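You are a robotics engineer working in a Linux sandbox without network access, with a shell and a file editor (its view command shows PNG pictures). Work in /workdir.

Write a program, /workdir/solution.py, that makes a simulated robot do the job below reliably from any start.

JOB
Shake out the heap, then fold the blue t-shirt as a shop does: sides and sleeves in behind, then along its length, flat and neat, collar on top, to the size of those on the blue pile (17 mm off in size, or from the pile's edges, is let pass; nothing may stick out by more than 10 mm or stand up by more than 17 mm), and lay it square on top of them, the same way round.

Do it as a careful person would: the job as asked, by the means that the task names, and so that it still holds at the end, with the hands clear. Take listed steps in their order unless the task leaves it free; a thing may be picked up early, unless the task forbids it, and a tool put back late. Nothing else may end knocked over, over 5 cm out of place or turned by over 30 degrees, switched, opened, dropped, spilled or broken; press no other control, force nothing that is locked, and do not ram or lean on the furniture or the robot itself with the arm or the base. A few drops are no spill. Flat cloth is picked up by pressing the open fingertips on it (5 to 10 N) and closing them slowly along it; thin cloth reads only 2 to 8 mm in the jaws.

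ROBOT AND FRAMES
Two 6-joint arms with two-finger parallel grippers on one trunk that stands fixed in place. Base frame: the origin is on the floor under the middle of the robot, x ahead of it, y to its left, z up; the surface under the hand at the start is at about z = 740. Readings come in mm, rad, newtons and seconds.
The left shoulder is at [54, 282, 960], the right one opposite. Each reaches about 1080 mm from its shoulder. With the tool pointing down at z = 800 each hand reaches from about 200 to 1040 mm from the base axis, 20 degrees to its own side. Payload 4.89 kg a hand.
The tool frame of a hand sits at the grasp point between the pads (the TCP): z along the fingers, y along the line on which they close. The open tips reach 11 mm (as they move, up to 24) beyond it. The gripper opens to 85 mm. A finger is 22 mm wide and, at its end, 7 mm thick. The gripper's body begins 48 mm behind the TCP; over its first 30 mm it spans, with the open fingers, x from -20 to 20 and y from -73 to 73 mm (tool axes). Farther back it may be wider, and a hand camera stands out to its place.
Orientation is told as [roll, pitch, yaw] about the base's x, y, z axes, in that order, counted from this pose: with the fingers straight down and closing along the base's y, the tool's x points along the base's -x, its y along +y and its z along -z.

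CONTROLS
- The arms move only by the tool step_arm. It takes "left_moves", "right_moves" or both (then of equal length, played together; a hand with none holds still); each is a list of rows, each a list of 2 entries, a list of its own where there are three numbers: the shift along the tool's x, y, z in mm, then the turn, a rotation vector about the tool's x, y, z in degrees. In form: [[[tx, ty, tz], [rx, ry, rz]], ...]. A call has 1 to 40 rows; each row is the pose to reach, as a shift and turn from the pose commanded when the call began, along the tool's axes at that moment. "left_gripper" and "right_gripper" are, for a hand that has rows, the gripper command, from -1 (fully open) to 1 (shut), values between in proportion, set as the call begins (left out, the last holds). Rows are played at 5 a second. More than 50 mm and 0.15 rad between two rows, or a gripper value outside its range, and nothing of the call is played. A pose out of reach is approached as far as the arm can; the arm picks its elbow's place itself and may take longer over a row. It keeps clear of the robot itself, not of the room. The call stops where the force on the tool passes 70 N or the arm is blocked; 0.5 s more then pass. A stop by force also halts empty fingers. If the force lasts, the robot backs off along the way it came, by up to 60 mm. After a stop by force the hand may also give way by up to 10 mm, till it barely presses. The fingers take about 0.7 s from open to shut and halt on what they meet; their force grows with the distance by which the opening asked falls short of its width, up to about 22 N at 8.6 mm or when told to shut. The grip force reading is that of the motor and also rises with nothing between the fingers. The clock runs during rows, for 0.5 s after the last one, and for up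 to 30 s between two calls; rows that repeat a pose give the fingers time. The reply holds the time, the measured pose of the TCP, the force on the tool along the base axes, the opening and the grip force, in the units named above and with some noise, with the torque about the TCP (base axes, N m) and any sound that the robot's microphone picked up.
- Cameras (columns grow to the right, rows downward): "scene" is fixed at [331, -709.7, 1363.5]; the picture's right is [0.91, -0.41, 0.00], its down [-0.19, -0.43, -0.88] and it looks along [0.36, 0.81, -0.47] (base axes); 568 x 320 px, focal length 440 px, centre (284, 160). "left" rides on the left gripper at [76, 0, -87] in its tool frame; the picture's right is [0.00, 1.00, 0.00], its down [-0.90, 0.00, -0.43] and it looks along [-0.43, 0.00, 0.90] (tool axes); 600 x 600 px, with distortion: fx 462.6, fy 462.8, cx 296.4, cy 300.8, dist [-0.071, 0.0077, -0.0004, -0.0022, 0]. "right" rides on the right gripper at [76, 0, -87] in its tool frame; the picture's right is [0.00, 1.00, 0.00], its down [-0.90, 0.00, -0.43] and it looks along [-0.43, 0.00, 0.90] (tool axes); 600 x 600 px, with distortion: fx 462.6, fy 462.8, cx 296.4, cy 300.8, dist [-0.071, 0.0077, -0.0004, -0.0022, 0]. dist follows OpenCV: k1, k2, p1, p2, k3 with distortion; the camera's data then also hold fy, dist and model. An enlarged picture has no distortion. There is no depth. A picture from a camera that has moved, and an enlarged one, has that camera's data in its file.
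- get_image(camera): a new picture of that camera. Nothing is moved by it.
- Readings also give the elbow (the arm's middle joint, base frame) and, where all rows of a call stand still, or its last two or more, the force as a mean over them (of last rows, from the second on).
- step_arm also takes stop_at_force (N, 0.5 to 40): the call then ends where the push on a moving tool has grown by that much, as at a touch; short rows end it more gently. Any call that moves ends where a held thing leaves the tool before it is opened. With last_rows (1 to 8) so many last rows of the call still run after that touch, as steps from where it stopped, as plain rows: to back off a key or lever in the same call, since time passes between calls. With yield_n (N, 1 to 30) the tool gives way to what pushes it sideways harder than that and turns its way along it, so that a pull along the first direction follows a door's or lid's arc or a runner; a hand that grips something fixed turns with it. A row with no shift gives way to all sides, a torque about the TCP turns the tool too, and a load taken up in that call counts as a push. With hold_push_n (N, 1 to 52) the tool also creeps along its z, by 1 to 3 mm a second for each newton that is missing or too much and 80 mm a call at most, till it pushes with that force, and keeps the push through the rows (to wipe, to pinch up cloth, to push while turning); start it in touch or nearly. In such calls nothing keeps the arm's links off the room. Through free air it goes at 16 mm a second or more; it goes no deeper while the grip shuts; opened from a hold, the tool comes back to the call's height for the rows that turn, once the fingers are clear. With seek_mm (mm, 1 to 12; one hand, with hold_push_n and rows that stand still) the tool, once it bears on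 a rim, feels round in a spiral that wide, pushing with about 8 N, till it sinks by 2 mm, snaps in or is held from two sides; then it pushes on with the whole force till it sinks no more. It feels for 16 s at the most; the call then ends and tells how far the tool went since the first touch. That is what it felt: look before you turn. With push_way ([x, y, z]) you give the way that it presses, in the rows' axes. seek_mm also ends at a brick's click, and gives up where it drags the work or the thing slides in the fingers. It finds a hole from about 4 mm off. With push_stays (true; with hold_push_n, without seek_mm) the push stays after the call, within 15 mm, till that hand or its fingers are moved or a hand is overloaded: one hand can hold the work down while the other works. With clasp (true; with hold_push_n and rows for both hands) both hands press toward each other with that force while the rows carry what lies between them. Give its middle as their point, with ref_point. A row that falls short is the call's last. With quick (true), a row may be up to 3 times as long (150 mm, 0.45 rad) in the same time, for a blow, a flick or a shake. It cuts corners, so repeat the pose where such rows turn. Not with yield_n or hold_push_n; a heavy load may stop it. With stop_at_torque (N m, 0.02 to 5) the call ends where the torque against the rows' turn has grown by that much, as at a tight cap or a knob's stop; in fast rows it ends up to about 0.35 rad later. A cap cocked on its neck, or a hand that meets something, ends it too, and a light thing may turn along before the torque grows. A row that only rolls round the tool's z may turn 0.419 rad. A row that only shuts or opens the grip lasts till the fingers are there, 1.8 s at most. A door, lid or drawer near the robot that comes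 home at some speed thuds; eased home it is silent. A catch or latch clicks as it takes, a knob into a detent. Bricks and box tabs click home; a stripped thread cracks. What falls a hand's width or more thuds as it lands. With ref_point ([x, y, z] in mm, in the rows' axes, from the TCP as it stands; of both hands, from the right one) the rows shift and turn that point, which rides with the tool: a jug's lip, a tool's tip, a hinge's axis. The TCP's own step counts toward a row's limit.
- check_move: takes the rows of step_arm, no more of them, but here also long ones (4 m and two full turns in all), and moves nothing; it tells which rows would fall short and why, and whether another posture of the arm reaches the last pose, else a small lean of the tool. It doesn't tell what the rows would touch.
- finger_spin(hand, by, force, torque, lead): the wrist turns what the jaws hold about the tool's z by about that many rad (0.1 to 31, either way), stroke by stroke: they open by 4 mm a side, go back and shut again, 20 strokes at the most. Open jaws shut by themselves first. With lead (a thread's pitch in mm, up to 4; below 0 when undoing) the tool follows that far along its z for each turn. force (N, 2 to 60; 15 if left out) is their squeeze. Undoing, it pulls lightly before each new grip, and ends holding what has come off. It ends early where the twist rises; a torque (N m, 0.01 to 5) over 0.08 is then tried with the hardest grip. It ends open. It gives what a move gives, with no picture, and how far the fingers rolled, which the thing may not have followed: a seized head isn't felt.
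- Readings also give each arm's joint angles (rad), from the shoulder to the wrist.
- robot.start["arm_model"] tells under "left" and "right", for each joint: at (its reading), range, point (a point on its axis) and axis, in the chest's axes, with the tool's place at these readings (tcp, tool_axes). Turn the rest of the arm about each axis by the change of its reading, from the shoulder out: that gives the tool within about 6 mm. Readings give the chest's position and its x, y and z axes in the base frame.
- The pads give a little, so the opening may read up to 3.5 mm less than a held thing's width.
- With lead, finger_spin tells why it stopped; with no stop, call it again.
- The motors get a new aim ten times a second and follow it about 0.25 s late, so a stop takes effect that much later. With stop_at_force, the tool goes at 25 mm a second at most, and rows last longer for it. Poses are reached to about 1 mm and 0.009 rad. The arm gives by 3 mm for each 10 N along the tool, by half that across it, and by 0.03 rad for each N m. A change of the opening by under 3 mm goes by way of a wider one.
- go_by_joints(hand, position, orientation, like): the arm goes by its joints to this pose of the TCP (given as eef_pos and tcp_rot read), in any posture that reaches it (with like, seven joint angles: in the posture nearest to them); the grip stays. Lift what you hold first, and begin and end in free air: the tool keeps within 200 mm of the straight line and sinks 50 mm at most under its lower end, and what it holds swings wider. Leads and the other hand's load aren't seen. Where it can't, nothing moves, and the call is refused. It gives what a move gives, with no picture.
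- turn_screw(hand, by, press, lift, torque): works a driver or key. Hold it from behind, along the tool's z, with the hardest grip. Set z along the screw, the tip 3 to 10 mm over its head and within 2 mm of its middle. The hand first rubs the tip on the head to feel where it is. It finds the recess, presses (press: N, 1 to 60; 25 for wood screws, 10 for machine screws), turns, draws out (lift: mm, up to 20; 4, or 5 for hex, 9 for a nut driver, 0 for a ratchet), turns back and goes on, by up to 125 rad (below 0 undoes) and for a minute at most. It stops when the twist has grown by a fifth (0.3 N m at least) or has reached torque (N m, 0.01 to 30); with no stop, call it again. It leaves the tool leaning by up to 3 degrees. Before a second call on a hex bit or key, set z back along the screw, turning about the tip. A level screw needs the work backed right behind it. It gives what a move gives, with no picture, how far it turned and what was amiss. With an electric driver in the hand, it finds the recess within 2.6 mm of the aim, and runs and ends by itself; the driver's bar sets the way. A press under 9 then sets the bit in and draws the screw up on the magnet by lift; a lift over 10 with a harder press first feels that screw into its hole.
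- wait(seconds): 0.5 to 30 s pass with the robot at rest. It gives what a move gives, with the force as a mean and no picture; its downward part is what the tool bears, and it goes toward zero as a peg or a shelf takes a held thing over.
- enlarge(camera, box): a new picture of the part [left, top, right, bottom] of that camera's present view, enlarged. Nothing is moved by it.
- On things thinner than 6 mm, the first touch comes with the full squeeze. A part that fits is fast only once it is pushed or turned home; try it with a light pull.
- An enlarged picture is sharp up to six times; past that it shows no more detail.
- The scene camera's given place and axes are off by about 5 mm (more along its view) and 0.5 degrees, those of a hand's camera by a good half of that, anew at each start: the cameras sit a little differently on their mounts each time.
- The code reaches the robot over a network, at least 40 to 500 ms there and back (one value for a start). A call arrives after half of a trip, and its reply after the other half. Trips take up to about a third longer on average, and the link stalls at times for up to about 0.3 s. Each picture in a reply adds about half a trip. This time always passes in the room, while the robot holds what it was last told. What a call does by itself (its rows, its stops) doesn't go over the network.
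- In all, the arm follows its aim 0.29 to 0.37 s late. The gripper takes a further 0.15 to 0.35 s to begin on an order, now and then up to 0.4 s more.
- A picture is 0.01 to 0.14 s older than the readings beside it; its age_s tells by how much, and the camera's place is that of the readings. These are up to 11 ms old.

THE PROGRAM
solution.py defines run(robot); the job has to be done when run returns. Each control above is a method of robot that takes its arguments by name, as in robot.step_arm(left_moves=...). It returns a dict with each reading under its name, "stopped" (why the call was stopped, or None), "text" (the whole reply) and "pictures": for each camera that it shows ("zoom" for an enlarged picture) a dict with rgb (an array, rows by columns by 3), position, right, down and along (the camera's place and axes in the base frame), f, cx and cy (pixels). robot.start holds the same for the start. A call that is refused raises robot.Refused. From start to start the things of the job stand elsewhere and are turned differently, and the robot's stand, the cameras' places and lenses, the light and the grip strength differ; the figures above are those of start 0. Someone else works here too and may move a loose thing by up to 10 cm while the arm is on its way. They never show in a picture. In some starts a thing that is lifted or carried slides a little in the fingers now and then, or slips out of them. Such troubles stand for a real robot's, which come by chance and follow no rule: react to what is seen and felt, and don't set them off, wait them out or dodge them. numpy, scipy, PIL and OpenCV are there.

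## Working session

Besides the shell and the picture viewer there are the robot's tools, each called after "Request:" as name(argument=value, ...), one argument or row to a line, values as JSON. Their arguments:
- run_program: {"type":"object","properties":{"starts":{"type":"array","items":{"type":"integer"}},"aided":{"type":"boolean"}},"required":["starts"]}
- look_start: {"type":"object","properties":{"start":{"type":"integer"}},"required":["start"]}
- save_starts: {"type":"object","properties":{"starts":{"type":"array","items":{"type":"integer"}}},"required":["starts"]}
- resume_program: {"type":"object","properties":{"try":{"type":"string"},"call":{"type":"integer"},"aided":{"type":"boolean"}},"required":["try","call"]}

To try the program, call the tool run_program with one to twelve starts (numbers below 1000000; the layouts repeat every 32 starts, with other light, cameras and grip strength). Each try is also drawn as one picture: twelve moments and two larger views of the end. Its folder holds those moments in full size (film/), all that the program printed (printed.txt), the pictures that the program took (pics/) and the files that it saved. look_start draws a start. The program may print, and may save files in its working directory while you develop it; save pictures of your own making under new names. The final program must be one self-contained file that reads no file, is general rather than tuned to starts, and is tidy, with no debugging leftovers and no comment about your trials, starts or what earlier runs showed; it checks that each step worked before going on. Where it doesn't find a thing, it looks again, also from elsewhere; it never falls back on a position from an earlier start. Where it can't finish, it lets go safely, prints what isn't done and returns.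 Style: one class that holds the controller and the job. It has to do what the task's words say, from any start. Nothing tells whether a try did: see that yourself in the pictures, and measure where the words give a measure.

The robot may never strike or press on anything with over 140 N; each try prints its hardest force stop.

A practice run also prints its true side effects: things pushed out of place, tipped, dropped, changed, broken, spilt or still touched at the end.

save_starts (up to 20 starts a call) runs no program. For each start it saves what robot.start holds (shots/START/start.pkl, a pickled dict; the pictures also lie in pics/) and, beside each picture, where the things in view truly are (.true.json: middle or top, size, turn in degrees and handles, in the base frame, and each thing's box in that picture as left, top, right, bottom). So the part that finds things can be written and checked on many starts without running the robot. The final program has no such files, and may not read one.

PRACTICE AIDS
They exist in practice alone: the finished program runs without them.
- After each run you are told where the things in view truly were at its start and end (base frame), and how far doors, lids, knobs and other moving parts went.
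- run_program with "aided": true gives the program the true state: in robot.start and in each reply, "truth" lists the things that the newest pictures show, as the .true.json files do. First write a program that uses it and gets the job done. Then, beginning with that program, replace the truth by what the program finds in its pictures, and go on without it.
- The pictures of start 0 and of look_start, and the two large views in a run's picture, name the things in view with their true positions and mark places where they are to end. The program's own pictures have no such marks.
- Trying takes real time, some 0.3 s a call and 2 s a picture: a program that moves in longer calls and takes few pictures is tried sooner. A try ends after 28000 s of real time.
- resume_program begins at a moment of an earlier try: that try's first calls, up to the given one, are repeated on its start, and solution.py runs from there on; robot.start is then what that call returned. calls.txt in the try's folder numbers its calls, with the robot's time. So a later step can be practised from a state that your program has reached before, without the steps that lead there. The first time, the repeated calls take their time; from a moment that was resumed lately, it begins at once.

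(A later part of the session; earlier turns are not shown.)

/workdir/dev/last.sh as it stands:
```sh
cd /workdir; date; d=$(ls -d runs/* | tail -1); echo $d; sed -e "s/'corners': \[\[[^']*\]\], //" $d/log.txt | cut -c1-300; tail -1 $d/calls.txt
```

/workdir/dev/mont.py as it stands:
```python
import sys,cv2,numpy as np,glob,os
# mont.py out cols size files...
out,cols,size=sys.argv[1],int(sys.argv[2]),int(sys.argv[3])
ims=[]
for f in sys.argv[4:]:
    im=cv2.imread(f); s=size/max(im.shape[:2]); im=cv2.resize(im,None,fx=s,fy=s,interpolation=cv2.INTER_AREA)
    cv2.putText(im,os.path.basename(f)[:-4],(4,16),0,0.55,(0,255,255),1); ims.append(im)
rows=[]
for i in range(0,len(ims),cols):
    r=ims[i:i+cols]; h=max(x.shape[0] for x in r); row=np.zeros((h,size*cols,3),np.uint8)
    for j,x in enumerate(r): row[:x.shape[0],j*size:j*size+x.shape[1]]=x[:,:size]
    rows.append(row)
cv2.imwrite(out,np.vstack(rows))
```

Request:
resume_program(
  try="runs/008_start9",
  call=85,
  aided=true,
)

```text
start 9: the program ran to its end; ended at 242 s after 26 calls; force stops 0; side effects: none; picture: runs/010_start9/film.png
truly, at the start (base frame, mm): blue t-shirt middle [711.0, 397.0, 768.0], its own corners (two of the hem, then the upper outer ends) [[652.0, 425.0, 742.0], [665.0, 334.0, 742.0], [690.0, 302.0, 741.0], [682.0, 485.0, 741.0]], the middle of its top edge [806.0, 360.0, 742.0], 20% lying open; threaded spindle middle [394.0, 650.0, 796.0], turned 90.0 degrees; press crank middle [484.0, 626.0, 765.0], turned -90.0 degrees; brass press cap middle [574.0, 625.0, 757.0], turned 90.0 degrees; steel piston middle [659.0, 630.0, 755.0], turned 90.0 degrees; three-legged press stand middle [588.0, 775.0, 787.0], turned -90.0 degrees; wide-holed die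 middle [394.0, 729.0, 763.0], turned 90.0 degrees; folded blue t-shirt middle [419.0, 328.0, 771.0], turned -80.0 degrees; folded blue t-shirt middle [430.0, 340.0, 750.0], turned -83.0 degrees; wooden die board middle [394.0, 775.0, 758.0], turned -90.0 degrees; red tea towel middle [809.0, 108.0, 760.0], its own corners [[735.0, 98.0, 741.0], [830.0, -5.0, 741.0], [864.0, 175.0, 767.0], [818.0, 254.0, 741.0]], 19% lying open; leaflet middle [833.0, 775.0, 873.0], turned -90.0 degrees; yellow napkin middle [802.0, -177.0, 760.0], its own corners [[786.0, -108.0, 741.0], [845.0, -205.0, 741.0], [843.0, -266.0, 741.0], [718.0, -153.0, 741.0]], 23% lying open
truly, at the end (base frame, mm): blue t-shirt middle [335.0, 278.0, 778.0], its own corners (two of the hem, then the upper outer ends) [[500.0, 383.0, 798.0], [494.0, 359.0, 800.0], [289.0, 224.0, 762.0], [344.0, 206.0, 762.0]], the middle of its top edge [267.0, 129.0, 742.0], 32% lying open; threaded spindle middle [394.0, 650.0, 796.0], turned 90.0 degrees; folded blue t-shirt middle [404.0, 347.0, 771.0], turned -77.0 degrees; press crank middle [484.0, 626.0, 765.0], turned -90.0 degrees; folded blue t-shirt middle [420.0, 354.0, 750.0], turned -82.0 degrees; wooden die board middle [394.0, 775.0, 758.0], turned -90.0 degrees; white sock middle [432.0, -481.0, 748.0], its own corners (two of the hem, then the upper outer ends) [[345.0, -579.0, 751.0], [481.0, -516.0, 749.0], [491.0, -357.0, 750.0], [440.0, -357.0, 751.0]], the middle of its top edge [417.0, -492.0, 748.0], 100% lying open; cream laundry tray middle [479.0, -472.0, 757.0], turned -90.0 degrees; white sock middle [557.0, -481.0, 748.0], its own corners (two of the hem, then the upper outer ends) [[470.0, -578.0, 751.0], [607.0, -515.0, 749.0],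 [616.0, -357.0, 749.0], [565.0, -357.0, 751.0]], the middle of its top edge [543.0, -492.0, 748.0], 100% lying open
```

```bash
. /workdir/dev/last.sh; python3 dev/mont.py view/a.png 3 600 $d/top*.png $(ls $d/pics/*.png | tail -9 | sed -n '1,5p;7,9p')
```

```text
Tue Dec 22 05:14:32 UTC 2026
runs/010_start9
[192.5 s, real 15] pressed l:[433.0, 498.0, 401.0] F[0.3, 0.0, 0.3] w85.2 g0.1 r:[716.0, -45.0, 3.0] F[-1.1, -0.1, 5.6] w35.9 g1.0
[194.1 s, real 29] shut l:[433.0, 498.0, 401.0] F[0.1, -0.7, 0.0] w85.2 g0.0 r:[716.0, -45.0, 4.0] F[-1.2, -1.2, 7.5] w3.2 g37.7
[198.9 s, real 59] over l:[433.0, 498.0, 401.0] F[-0.5, -0.4, -0.1] w85.2 g0.0 r:[321.0, -66.0, 22.0] F[0.2, -0.4, 0.2] w3.2 g37.7
   truth {'centre': [414.0, -64.0, 758.0], 'top_z': 813.0, 'own_corners': [[295.0, -62.0, 744.0], [295.0, -73.0, 747.0], [410.0, -62.0, 759.0], [416.0, -119.0, 752.0]], 'lies_open': 0.21, 'neck': [312.0, -82.0, 742.0]}
[214.4 s, real 101] at edge l:[316.0, -65.0, 13.0] F[-0.4, -0.4, -1.2] w39.5 g0.0 r:[430.0, -449.0, 345.0] F[-0.8, 0.4, -0.8] w85.2 g0.2
[217.4 s, real 129] shut l:[316.0, -65.0, 13.0] F[0.7, -0.7, 1.0] w3.2 g37.7 r:[430.0, -449.0, 345.0] F[0.6, -0.6, -0.3] w85.2 g0.0
[224.0 s, real 179] over pile l:[276.0, 317.0, 291.0] F[-0.7, 0.0, -0.4] w3.2 g38.3 r:[430.0, -449.0, 345.0] F[-0.4, 0.2, 0.0] w85.2 g0.0
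   truth {'centre': [294.0, 257.0, 838.0], 'top_z': 1053.0, 'own_corners': [[275.0, 320.0, 1040.0], [279.0, 305.0, 1039.0], [290.0, 215.0, 766.0], [350.0, 212.0, 762.0]], 'lies_open': 0.22, 'neck': [288.0, 121.0, 742.0]}
[228.6 s, real 216] down l:[488.0, 370.0, 59.0] F[-0.2, -0.3, 1.0] w3.2 g38.2 r:[430.0, -449.0, 345.0] F[0.7, 0.4, -0.7] w85.2 g0.0
   truth {'centre': [335.0, 278.0, 778.0], 'top_z': 841.0, 'own_corners': [[500.0, 383.0, 798.0], [494.0, 359.0, 800.0], [289.0, 224.0, 762.0], [344.0, 206.0, 762.0]], 'lies_open': 0.32, 'neck': [267.0, 129.0, 742.0]}
   truth {'centre': [335.0, 278.0, 778.0], 'top_z': 841.0, 'own_corners': [[500.0, 383.0, 798.0], [494.0, 359.0, 800.0], [289.0, 224.0, 762.0], [344.0, 206.0, 762.0]], 'lies_open': 0.32, 'neck': [267.0, 129.0, 742.0]}
[241.7 s, real 247] end l:[379.0, 482.0, 112.0] F[0.1, 0.3, -0.5] w85.2 g0.0 r:[430.0, -450.0, 345.0] F[-1.2, -0.9, -0.2] w85.2 g0.2
111 241.8 s get_image
```

View /workdir/view/a.png

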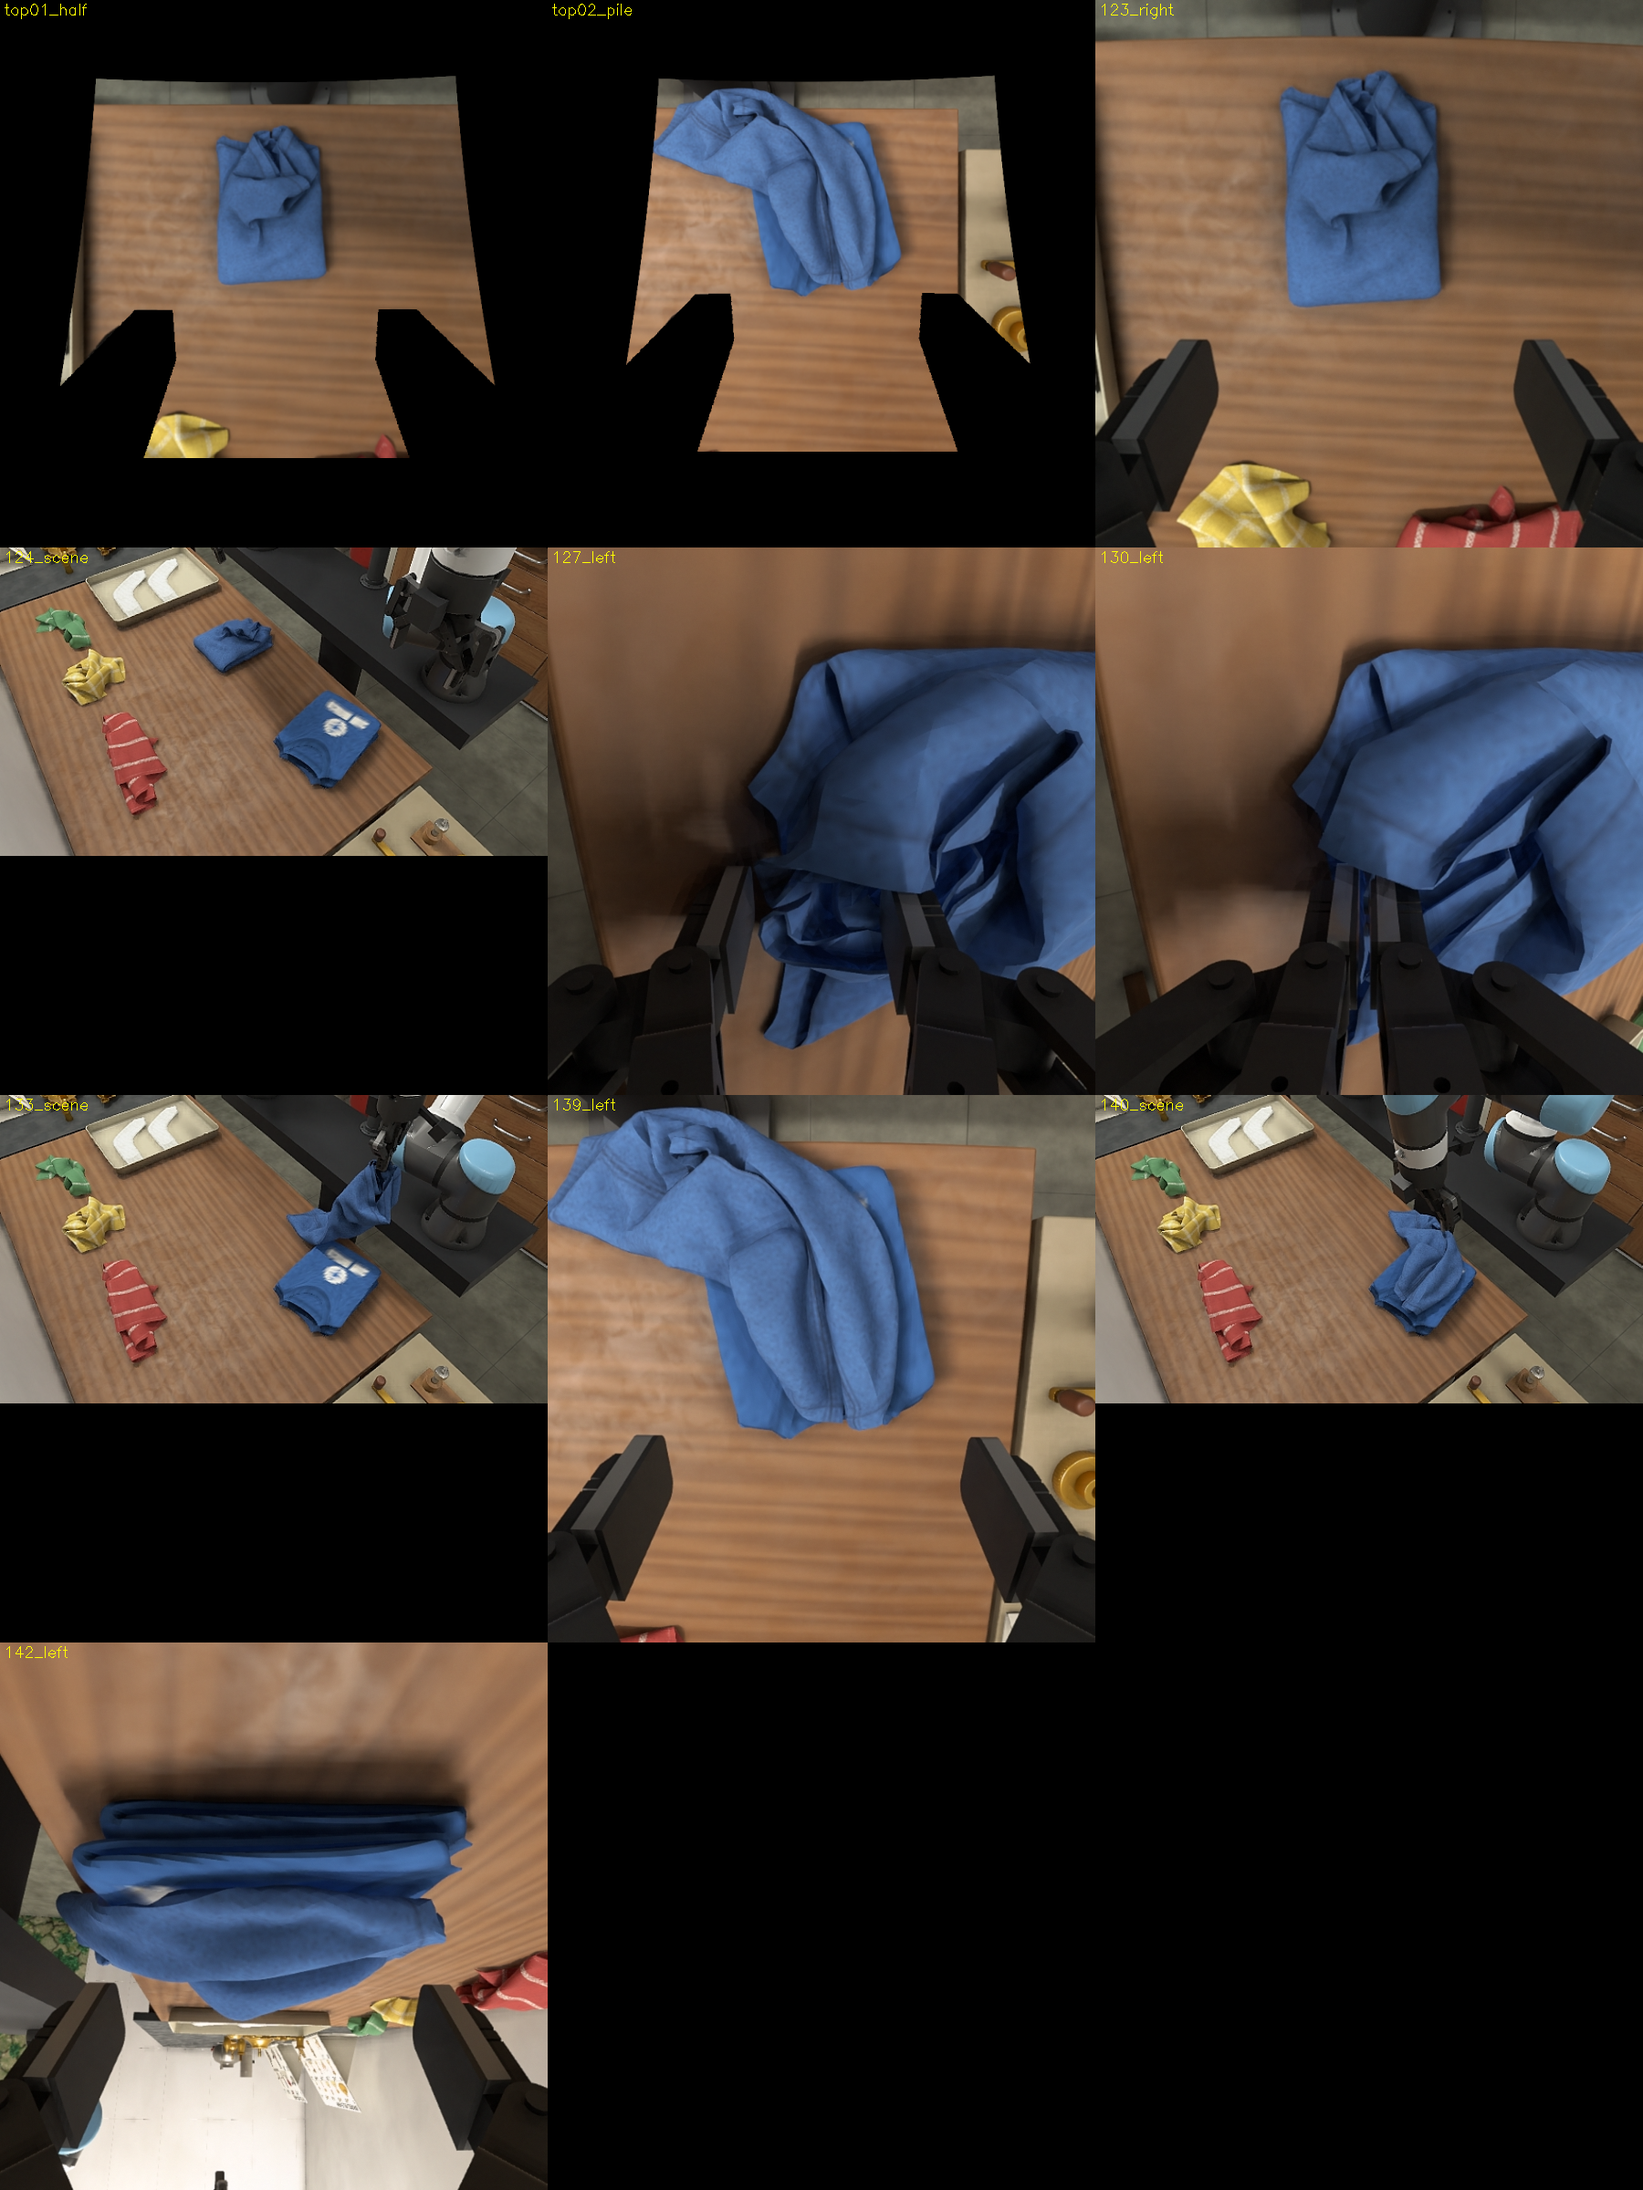

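```bash
cd /workdir; ls; ls dev runs; cat dev/head.py; cat dev/core.py
```

```text
dev
pics
runs
shots
solution.py
start0
view
dev:
base.py
core.py
e1.py
e2.py
e3.py
e4.py
e5.py
e6.py
e7.py
ex.py
head.py
last.sh
mont.py

runs:
002_start1
003_start0
004_start0
005_start14
005_start15
005_start6
006_start0
006_start14
006_start15
006_start3
006_start5
006_start6
006_start7
006_start9
007_start9
008_start9
009_start9
010_start9
import sys
sys.stdout = open("log.txt", "w", buffering=1)
import time, pickle
import cv2
import numpy as np
from scipy.spatial.transform import Rotation

HANDS = ("left", "right")
SIDE = {"left": 1.0, "right": -1.0}
DOWN = np.diag([-1.0, 1.0, -1.0])
TIP = 24.0
TABLE = 740.0
MAP_X, MAP_Y = (100, 1100), (-1100, 800)


def vec(*values):
    return np.array(values, float)


def unit(v):
    return np.asarray(v, float) / max(np.linalg.norm(v), 1e-9)


def heading(angle):
    return vec(np.cos(angle), np.sin(angle))


def bearing(v):
    return float(np.arctan2(v[1], v[0]))


def wrap(angle):
    return (angle + np.pi) % (2 * np.pi) - np.pi


def normal(v):
    return vec(-v[1], v[0])


def pose(xy, height, yaw=0.0, lean=(0.0, 0.0)):
    return vec(xy[0], xy[1], TABLE + height, yaw, lean[0], lean[1])


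def axes(q):
    return (Rotation.from_rotvec([q[5], -q[4], 0]) * Rotation.from_rotvec([0, 0, q[3]])).as_matrix() @ DOWN


def tcp(q):
    return q[:3] - TIP * axes(q)[:, 2]


class Core:
    def __init__(self, robot):
        self.robot = robot
        self.t0 = time.time()
        self.truth = {}
        self.shots = 0
        self.state = robot.start
        self.note(robot.start)
        self.base = {h: vec(60, 420 * SIDE[h], 960) for h in HANDS}
        self.aim = {h: self.measured(h) for h in HANDS}

    def note(self, reply):
        if "left_eef_pos" in reply:
            self.state = reply
        for t in reply.get("truth", []):
            self.truth[t["name"]] = t
        return reply

    def log(self, tag):
        s = self.state
        print(f"[{s['time_s']:.1f} s, real {time.time() - self.t0:.0f}] {tag}",
              *[f"{h[0]}:{np.round(self.measured(h)[:3] - [0, 0, TABLE]).tolist()} F{s[h + '_ft_force']} w{s[h + '_grip_width']} g{s[h + '_finger_force']}" for h in HANDS], flush=True)

    def shirt(self):
        t = self.truth.get("blue t-shirt")
        if t:
            print("   truth", {k: v for k, v in t.items() if k not in ("name", "box")})

    def measured(self, hand):
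        frame = Rotation.from_euler("xyz", self.state[hand + "_tcp_rot"]).as_matrix() @ DOWN
        z = frame[:, 2]
        lean = unit(z[:2]) * np.arccos(np.clip(-z[2], -1, 1))
        upright = Rotation.from_rotvec([-lean[1], lean[0], 0]).as_matrix() @ frame
        joints = self.state[hand + "_joint angles"]
        about = SIDE[hand] * (joints[6] - joints[0])
        yaw = about + wrap(bearing(-upright[:2, 0]) - about)
        return vec(*(vec(*self.state[hand + "_eef_pos"]) + TIP * z), yaw, *lean)


    def stretch(self, hand, q):
        """Distance from shoulder to wrist for this pose."""
        z = axes(q)[:, 2]
        wrist = q[:3] - (242 + TIP) * z - self.base[hand]
        way = bearing(wrist) + SIDE[hand] * np.arcsin(min(1.0, 134 / np.hypot(*wrist[:2])))
        out = vec(*heading(way), 0)
        across = vec(*normal(heading(way)), 0)
        wrist = wrist - 100 * unit(np.cross(z, across))
        return float(np.hypot(wrist @ out, wrist[2]))

    def azimuth(self, hand, xy):
        d = vec(*xy[:2]) - self.base[hand][:2]
        return bearing(d) + SIDE[hand] * np.arcsin(min(1.0, 134 / np.linalg.norm(d)))

    def reachable(self, hand, q, way=None, limit=785, most=1.1):
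        """The pose, leaned outward (along way) as far as the reach calls for."""
        radial = heading(self.azimuth(hand, q))
        way = radial if way is None else way * np.sign(way @ radial)
        q = q.copy()
        for _ in range(int(most / 0.02)):
            if self.stretch(hand, q) <= limit:
                break
            q[4:] += 0.02 * way
        return q

    def play(self, paths, grip=None, **options):
        length = len(next(iter(paths.values())))
        for first in range(0, length, 40):
            call = dict(options)
            for hand, path in paths.items():
                origin, frame = tcp(self.aim[hand]), axes(self.aim[hand])
                call[hand + "_moves"] = [
                    [(frame.T @ (tcp(q) - origin)).tolist(),
                     Rotation.from_matrix(frame.T @ axes(q)).as_rotvec(degrees=True).tolist()]
                    for q in path[first:first + 40]]
                if grip and hand in grip:
                    call[hand + "_gripper"] = float(np.clip(1 - grip[hand] / 42.5, -1, 1))
            reply = self.note(self.robot.step_arm(**call))
            for hand, path in paths.items():
                self.aim[hand] = path[first:first + 40][-1].copy()
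                off = np.linalg.norm(self.aim[hand][:3] - self.measured(hand)[:3])
                if off > 8 and not reply["stopped"]:
                    print("   off", hand, round(off), [l for l in reply["text"].split("\n") if not l.startswith(("left_", "right_", "chest", "time", "left j", "right j"))])
                if reply["stopped"] or "hold_push_n" in options or "measured one" in reply["text"]:
                    self.aim[hand] = self.measured(hand)
            if reply["stopped"]:
                print("   STOPPED", reply["stopped"])
                return False
        return True

    def move(self, ways, step=46.0, turn=0.13, grip=None, rest=0, **options):
        """ways: for each hand a list of poses, passed together."""
        here = {h: self.aim[h] for h in ways}
        paths = {h: [] for h in ways}
        for i in range(len(next(iter(ways.values())))):
            pace = step[i] if isinstance(step, (list, tuple)) else step
            n = 1
            for h in ways:
                a, b = here[h], ways[h][i]
                angle = abs(b[3] - a[3]) + np.linalg.norm(b[4:] - a[4:])
                n = max(n, int(np.ceil(max(np.linalg.norm(tcp(b) - tcp(a)) / pace, angle / turn))))
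            for h in ways:
                paths[h] += [here[h] + (ways[h][i] - here[h]) * k / n for k in range(1, n + 1)]
                here[h] = ways[h][i]
        for h in ways:
            paths[h] += [here[h]] * rest
        return self.play(paths, grip, **options)

    def hold(self, hands, rows, grip=None, **options):
        return self.play({h: [self.aim[h]] * rows for h in hands}, None if grip is None else {h: grip for h in hands}, **options)

    def picture(self, camera):
        return self.note(self.robot.get_image(camera=camera))["pictures"][camera]

    @staticmethod
    def project(pic, points):
        d = points - pic["position"]
        depth = np.maximum(d @ pic["along"], 1e-3)
        x, y = d @ pic["right"] / depth, d @ pic["down"] / depth
        k1, k2, p1, p2, _ = pic.get("dist", np.zeros(5))
        r2 = np.minimum(x * x + y * y, 1.5)
        gain = 1 + k1 * r2 + k2 * r2 * r2
        u = x * gain + 2 * p1 * x * y + p2 * (r2 + 2 * x * x)
        v = y * gain + p1 * (r2 + 2 * y * y) + 2 * p2 * x * y
        return pic["cx"] + pic["f"] * u, pic["cy"] + pic.get("fy", pic["f"]) * v

    def flatten(self, pic, height=3.0):
        """The picture on the plane at that height: rows are x, columns y, one millimetre each."""
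        x, y = np.meshgrid(np.arange(*MAP_X, dtype=np.float32), np.arange(*MAP_Y, dtype=np.float32), indexing="ij")
        u, v = self.project(pic, np.stack([x, y, np.full_like(x, TABLE + height)], -1))
        u, v = u.astype(np.float32), v.astype(np.float32)
        clear = np.full(pic["rgb"].shape[:2], 255, np.uint8)
        for polygon in ([(0, 470), (90, 372), (145, 372), (155, 440), (110, 600), (0, 600)],
                        [(600, 470), (508, 372), (453, 372), (443, 440), (488, 600), (600, 600)]):
            cv2.fillPoly(clear, [np.array(polygon)], 0)
        seen = cv2.remap(clear, u, v, cv2.INTER_NEAREST) > 0
        return cv2.remap(pic["rgb"], u, v, cv2.INTER_LINEAR) * seen[..., None].astype(np.uint8), seen

    @staticmethod
    def blue(rgb):
        r, g, b = np.moveaxis(rgb.astype(np.float32), -1, 0)
        return (b > 1.3 * r + 4) & (b > 1.1 * g)

    @staticmethod
    def blobs(mask, least=3000):
        mask = cv2.morphologyEx(mask.astype(np.uint8), cv2.MORPH_OPEN, np.ones((3, 3), np.uint8))
        found = cv2.findContours(mask, cv2.RETR_EXTERNAL, cv2.CHAIN_APPROX_NONE)[0]
        return [c[:, 0, ::-1] + vec(MAP_X[0], MAP_Y[0]) for c in found if cv2.contourArea(c) > least]

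    def park_pose(self, hand):
        return pose((430, 430 * SIDE[hand] + (0 if hand == "left" else -250)), 380, self.azimuth(hand, (430, 430 * SIDE[hand])) * 0)

    def view_pose(self, hand, xy, above=620, tilt=0.25):
        way = heading(self.azimuth(hand, xy) * 0)
        q = pose(vec(*xy) + way * (46 - above * np.tan(0.447 - tilt - 0.14)), above - 125, bearing(way), -tilt * way)
        return self.reachable(hand, q)

    def look(self, hand, xy, above=620, tag="", other=None):
        ways = {hand: [self.view_pose(hand, xy, above)]}
        if other is not None:
            ways[HANDS[hand == "left"]] = [other]
        self.move(ways, grip={h: 85 for h in ways}, rest=1)
        pic = self.picture(hand)
        rgb, seen = self.flatten(pic)
        self.shots += 1
        x, y = int(xy[0]) - MAP_X[0], int(xy[1]) - MAP_Y[0]
        cv2.imwrite(f"top{self.shots:02d}_{tag}.png", rgb[max(0, x - 350):x + 350, max(0, y - 400):y + 400, ::-1])
        self.shirt()
        return rgb, seen

    def yaw_for(self, hand, xy, closing, prefer):
        """Wrist angle that closes the jaws along that line, nearest to the preferred one."""
        middle = self.azimuth(hand, xy)
        options = [bearing(closing) + np.pi / 2 + k * np.pi for k in range(-3, 3)]
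        return min((a for a in options if abs(a - middle) < 2.8), key=lambda a: abs(a - prefer))

    def pinch(self, targets, opening=40.0, force=6.0, clear=70):
        """targets: hand -> pose on the cloth."""
        up = vec(0, 0, 1, 0, 0, 0)
        self.move({h: [q + up * (clear + 60), q + up * 25, q + up * 4] for h, q in targets.items()},
                  step=[46, 46, 22], grip={h: opening for h in targets})
        self.hold(targets, 2, hold_push_n=force)
        self.log("pressed")
        self.hold(targets, 1, grip=0, hold_push_n=force)
        self.log("shut")

    def grasp_pose(self, hand, xy, closing, prefer=0.0, height=0.0):
        q = pose(xy, height, self.yaw_for(hand, xy, closing, prefer))
        return self.reachable(hand, q, normal(unit(closing)), 800, 0.8)

    def tip_of(self, outline, point, inset=14.0):
        near = outline[np.linalg.norm(outline - point, axis=1) < 45]
        inward = unit(near.mean(0) - point)
        return point + inset * inward, inward
```

```bash
cd /workdir; cat dev/ex.py; for f in e3 e4 e5 e6 e7; do echo "#### $f"; cat dev/$f.py; done; cat dev/last.sh dev/mont.py
```

```text
UP=vec(0,0,1,0,0,0)
class Ex(Core):
    def fold(self,moves,opening=36,end=12,apex=0.7,force=6,heights=None):
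        """moves: hand->(from,to,prefer)"""
        T={h:self.grasp_pose(h,a,b-a,pr,(heights or {}).get(h,0)) for h,(a,b,pr) in moves.items()}
        self.pinch(T,opening=opening,force=force)
        W={}
        for h,(a,b,pr) in moves.items():
            d=np.linalg.norm(b-a)/2
            W[h]=[self.reachable(h,pose(a+(b-a)*t,z*d*apex+e*end,T[h][3])) for t,z,e in((0.12,0.5,0.2),(0.4,1,0.3),(0.6,1,0.5),(0.88,0.45,1),(1,0,1))]
        self.move(W,step=30,grip={h:0 for h in W},rest=1); self.log('over')
        self.hold(W,1,grip=30)
        self.move({h:[self.aim[h]+vec(*unit(b-a)*15,5,0,0,0),self.aim[h]+vec(*unit(b-a)*20,90,0,0,0)] for h,(a,b,pr) in moves.items()})
    def side_pic(self,hand,xy,h,way,dist=260,elev=0.35):
        """camera looks along way (2D) at the point, from low"""
        lean=np.pi/2-elev-0.447
        q=pose(vec(*xy)-way*(dist-115)*np.cos(elev),h+(dist-115)*np.sin(elev)+15,bearing(way),way*lean)
        self.move({hand:[q+UP*60,q]},grip={hand:85},rest=1); self.picture(hand)
    def lift_bundle(self,hand,edge,inward,tilt=0.6,opening=40,bite=14,prefer=0):
        yaw=self.yaw_for(hand,edge,inward,prefer)
        low=(opening/2+7)*np.sin(tilt)
        q=pose(edge+inward*bite,low,yaw,inward*tilt)
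        back=vec(*(-inward),0,0,0,0)
        self.move({hand:[q+UP*120+back*30,q+UP*15+back*25,q+back*20-UP*0.5,q-UP*0.5]},step=[46,46,10,10],grip={hand:opening},rest=1); self.log('at edge')
        self.picture(hand)
        self.hold([hand],1,grip=0); self.log('shut')
        self.picture(hand)
        return yaw
    def lay_bundle(self,hand,centre,way,yaw,top=41,reach=88,tilt=0.6):
        def at(s,z,t): return pose(centre+way*s,top+z,yaw,-way*t)
        self.move({hand:[at(-130,250,0)]},rest=3); self.log('over pile'); self.picture('scene'); self.shirt()
        self.move({hand:[at(-125,205,0),at(-60,150,0.2),at(10,85,0.45),at(reach-25,32,tilt),at(reach,20,tilt)]},step=25,rest=1); self.log('down'); self.picture('scene')
        self.hold([hand],1,grip=22)
        self.move({hand:[at(reach+40,24,tilt),at(reach+60,90,tilt)]},step=[15,40])
#### e3
class Exp(Core):
    def outline(self, rgb, near):
        bl = self.blobs(self.blue(rgb))
        return min(bl, key=lambda c: np.linalg.norm(c.mean(0) - near))
    def string_out(self, hand, xy, inward, shake=True):
        q = self.grasp_pose(hand, xy, normal(inward))
        self.pinch({hand: q})
        S = self.c + vec(0, -250); E = self.c + vec(0, 250)
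        if hand == 'left' or self.flip: S, E = E, S
        yaw = q[3]
        top = self.reachable(hand, pose(S, 560, yaw))
        self.move({hand: [self.reachable(hand, pose(q[:2] * 0.8 + 0.2 * self.c, 250, yaw)), self.reachable(hand, pose(q[:2] * 0.5 + 0.5 * self.c, 540, yaw)), top]} if self.first else {hand: [top]})
        self.first = False
        self.log('hung')
        low = top - vec(0, 0, 70, 0, 0, 0); top = top + vec(0, 0, 20, 0, 0, 0)
        self.play({hand: [top, low, top, low, top, top]}, quick=True)
        self.log('shaken'); self.picture('scene'); self.shirt()
        self.move({hand: [self.reachable(hand, pose(S, 510, yaw)), self.reachable(hand, pose(E, 15, yaw))]})
        self.hold([hand], 2, grip=50)
        self.move({hand: [self.aim[hand] + vec(0, 0, 90, 0, 0, 0)]})
        self.log('laid')
        return S, E
    def two(self, pts, way, span_guess, tag):
        (a, ia), (b, ib) = sorted(pts, key=lambda p: -p[0][1])
        T = {'left': self.grasp_pose('left', a, normal(ia), -1.2), 'right': self.grasp_pose('right', b, normal(ib), 1.2)}
        self.pinch(T)
        d = np.linalg.norm(a - b)
        mid = self.c + vec(-way * 150, 0)
        def both(m, half, z): return {h: self.reachable(h, pose(m + vec(0, SIDE[h] * half), z, -SIDE[h] * np.pi / 2)) for h in HANDS}
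        half = min(d, span_guess) / 2 - 25
        w = both(mid, half, 400)
        self.move({h: [w[h]] for h in HANDS}, rest=2); self.log('lifted')
        for i in range(14):
            half += 9
            w = both(mid, half, 400)
            self.move({h: [w[h]] for h in HANDS}, rest=1)
            f = (self.state['right_ft_force'][1] - self.state['left_ft_force'][1]) / 2
            print('   half', round(half), 'tension', round(f, 1))
            if f > 2.0: break
        half -= 5
        hi, lo = both(mid, half, 420), both(mid, half, 340)
        self.play({h: [hi[h], lo[h], hi[h], lo[h], hi[h], hi[h]] for h in HANDS}, quick=True)
        self.log('shaken'); self.picture('scene'); self.shirt()
        w0, w1 = both(mid, half, 330), both(self.c + vec(way * 190, 0), half, 15)
        self.move({h: [w0[h], w1[h]] for h in HANDS})
        self.hold(HANDS, 2, grip=50)
        self.move({h: [self.aim[h] + vec(0, 0, 90, 0, 0, 0)] for h in HANDS})
        self.log('laid')
        ends = [w1[h][:2] for h in HANDS]
        rgb, _ = self.look('right', self.c, tag=tag, other=self.lpark)
        return self.outline(rgb, self.c), ends
    def run(self):
        self.move({h: [self.view_pose(h, (580, 330 * SIDE[h]), 640)] for h in HANDS}, rest=1)
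        self.picture('left'); self.picture('right')
        off = vec(*self.truth['red tea towel']['centre'][:2]) - [809, -341]
        self.c = vec(500, -455) + off
        heap = vec(*self.truth['blue t-shirt']['centre'][:2])
        self.lpark = pose((430, max(300, 300 + off[1])), 400)
        rpark = pose((430, -500), 400)
        hand = 'right' if off[1] < 200 else 'left'
        rgb, _ = self.look(hand, heap, 400, 'heap', other=self.lpark if hand == 'right' else rpark)
        o = self.outline(rgb, heap)
        k = vec(*self.truth['blue t-shirt']['own_corners'][2][:2])
        tip = o[np.argmax((o - heap) @ unit(k - heap))]
        self.first = True; self.flip = False
        S, E = self.string_out(hand, *self.tip_of(o, tip))
        rgb, _ = self.look(hand, self.c, tag='line1')
        o = self.outline(rgb, self.c)
        tip = o[np.argmax(np.linalg.norm(o - E, axis=1))]
        if hand == 'left':
            self.move({'left': [self.lpark]}); hand = 'right'
        S, E = self.string_out(hand, *self.tip_of(o, tip))
        rgb, _ = self.look(hand, self.c, tag='line2')
        o = self.outline(rgb, self.c)
        p1 = o[np.argmax(np.linalg.norm(o - E, axis=1))]; p2 = o[np.argmax(np.linalg.norm(o - p1, axis=1))]
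        self.move({'right': [pose(self.c + [0, -250], 300)]})
        o, ends = self.two([self.tip_of(o, p1), self.tip_of(o, p2)], -1, 480, 'diag')
        far = o[np.argmax(o[:, 0])]
        end = max(ends, key=lambda e: np.linalg.norm(e - far))
        p2 = o[np.argmax((o - far) @ unit(end - far))]
        p1 = o[np.argmax(np.linalg.norm(o - p2, axis=1) * (o[:, 0] > far[0] - 60))]
        self.move({'right': [pose(self.c + [0, -250], 300)]})
        o, ends = self.two([self.tip_of(o, p1), self.tip_of(o, p2)], -1, 430, 'open')
        self.log('end')
def run(robot):
    Exp(robot).run()
#### e4
UP=vec(0,0,1,0,0,0)
class Exp(Core):
    def run(self):
        self.c=vec(500,-50)
        self.lpark=pose((430,500),400)
        a,b=vec(542,173),vec(603,-131)
        u=unit(a-b); w=-normal(u)*np.sign(normal(u)[0])
        T={'left':self.grasp_pose('left',a-u*14+w*6,w,-1.5),'right':self.grasp_pose('right',b+u*14+w*6,w,1.5)}
        self.pinch(T,opening=36)
        self.picture('left');self.picture('right')
        def both(x,half,z): return {h:self.reachable(h,pose((x,self.c[1]+SIDE[h]*half),z,-SIDE[h]*np.pi/2)) for h in HANDS}
        W=[both(450,136,200),both(330,136,470)]
        self.move({h:[w[h] for w in W] for h in HANDS},grip={h:0 for h in HANDS}); self.log('up')
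        hi,lo=both(330,138,490),both(330,138,430)
        self.play({h:[lo[h],hi[h],lo[h],hi[h],hi[h]] for h in HANDS},quick=True); self.log('shaken'); self.picture('scene'); self.shirt()
        W=[both(280,140,420),both(400,140,250),both(620,140,40),both(705,140,8)]
        self.move({h:[w[h] for w in W] for h in HANDS}); self.log('down')
        self.hold(HANDS,1,grip=36)
        self.move({h:[self.aim[h]+UP*80+vec(20,0,0,0,0,0)] for h in HANDS}); self.log('laid')
        self.look('right',self.c,tag='flat',other=self.lpark)
        self.log('end')
def run(robot):
    Exp(robot).run()
#### e5
class Exp(Ex):
    def run(self):
        self.c=vec(500,-50)
        self.lpark=pose((430,500),400)
        self.fold({'right':(vec(400,155),vec(408,-118),0)})
        self.look('right',self.c,tag='sleeve',other=self.lpark)
        k=vec(*self.truth['blue t-shirt']['own_corners'][0][:2])
        self.fold({'right':(k+vec(-12,-3),vec(702,-50),0)})
        self.look('right',self.c,tag='hem',other=self.lpark)
        self.move({'right':[pose((650,-300),300)]})
        self.fold({'left':(vec(415,-258),vec(410,-38),0),'right':(vec(698,-208),vec(700,-60),np.pi-0.5)},end=16)
        self.move({'left':[self.lpark],'right':[pose((650,-200),300)]})
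        self.look('right',self.c,tag='two',other=self.lpark)
        self.log('end')
def run(robot):
    Exp(robot).run()
#### e6
class Exp(Ex):
    def run(self):
        self.c=vec(500,-50)
        self.lpark=pose((430,500),400)
        self.move({'right':[pose((400,-250),300)]})
        T={'left':self.grasp_pose('left',vec(335,58),vec(1,-0.3),-1.5),'right':self.grasp_pose('right',vec(341,-205),vec(1,0.4),1.5)}
        self.pinch(T,opening=32)
        def both(x,half,z): return {h:self.reachable(h,pose((x,self.c[1]-20+SIDE[h]*half),z,T[h][3])) for h in HANDS}
        W=[both(450,128,200),both(640,128,440)]
        self.move({h:[w[h] for w in W] for h in HANDS},grip={h:0 for h in HANDS}); self.log('up')
        hi,lo=both(640,130,480),both(640,130,400)
        self.play({h:[lo[h],hi[h],lo[h],hi[h],hi[h]] for h in HANDS},quick=True); self.log('shaken'); self.picture('scene'); self.shirt()
        W=[both(680,131,385),both(570,131,230),both(400,131,50),both(315,131,8)]
        self.move({h:[w[h] for w in W[:2]] for h in HANDS}); self.picture('scene'); self.shirt()
        self.move({h:[w[h] for w in W[2:]] for h in HANDS}); self.log('down')
        self.hold(HANDS,1,grip=32)
        self.move({h:[self.aim[h]+UP*80+vec(-20,0,0,0,0,0)] for h in HANDS}); self.log('laid')
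        self.look('right',self.c,tag='flat',other=self.lpark)
        self.look('right',(400,-70),430,tag='near',other=self.lpark)
        self.log('end')
def run(robot):
    Exp(robot).run()
#### e7
class Exp(Ex):
    def run(self):
        self.c=vec(500,-50)
        self.lpark=pose((430,500),400)
        self.fold({'right':(vec(718,-45),vec(322,-66),np.pi/2)},end=26)
        self.look('right',(420,-60),430,tag='half',other=self.lpark)
        self.picture('scene')
        self.move({'left':[pose((380,150),300,-1.0)],'right':[pose((430,-450),350)]})
        edge=vec(303,-68)
        yaw=self.lift_bundle('left',edge,vec(1,0.04),prefer=-1.5)
        self.move({'left':[pose(edge+[50,0],90,yaw,(0.3,0)),pose(edge+[150,0],230,yaw),pose(edge+[150,0],300,yaw)]},step=35,grip={'left':0})
        way=heading(np.radians(13))
        self.lay_bundle('left',vec(404,347),way,yaw+np.radians(11))
        self.look('left',(410,347),400,tag='pile')
        self.picture('scene')
        self.side_pic('left',(404,347),50,heading(-1.4))
        self.shirt()
        self.log('end')
def run(robot):
    Exp(robot).run()
cd /workdir; date; d=$(ls -d runs/* | tail -1); echo $d; sed -e "s/'corners': \[\[[^']*\]\], //" $d/log.txt | cut -c1-300; tail -1 $d/calls.txt
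import sys,cv2,numpy as np,glob,os
# mont.py out cols size files...
out,cols,size=sys.argv[1],int(sys.argv[2]),int(sys.argv[3])
ims=[]
for f in sys.argv[4:]:
    im=cv2.imread(f); s=size/max(im.shape[:2]); im=cv2.resize(im,None,fx=s,fy=s,interpolation=cv2.INTER_AREA)
    cv2.putText(im,os.path.basename(f)[:-4],(4,16),0,0.55,(0,255,255),1); ims.append(im)
rows=[]
for i in range(0,len(ims),cols):
    r=ims[i:i+cols]; h=max(x.shape[0] for x in r); row=np.zeros((h,size*cols,3),np.uint8)
    for j,x in enumerate(r): row[:x.shape[0],j*size:j*size+x.shape[1]]=x[:,:size]
    rows.append(row)
cv2.imwrite(out,np.vstack(rows))
```

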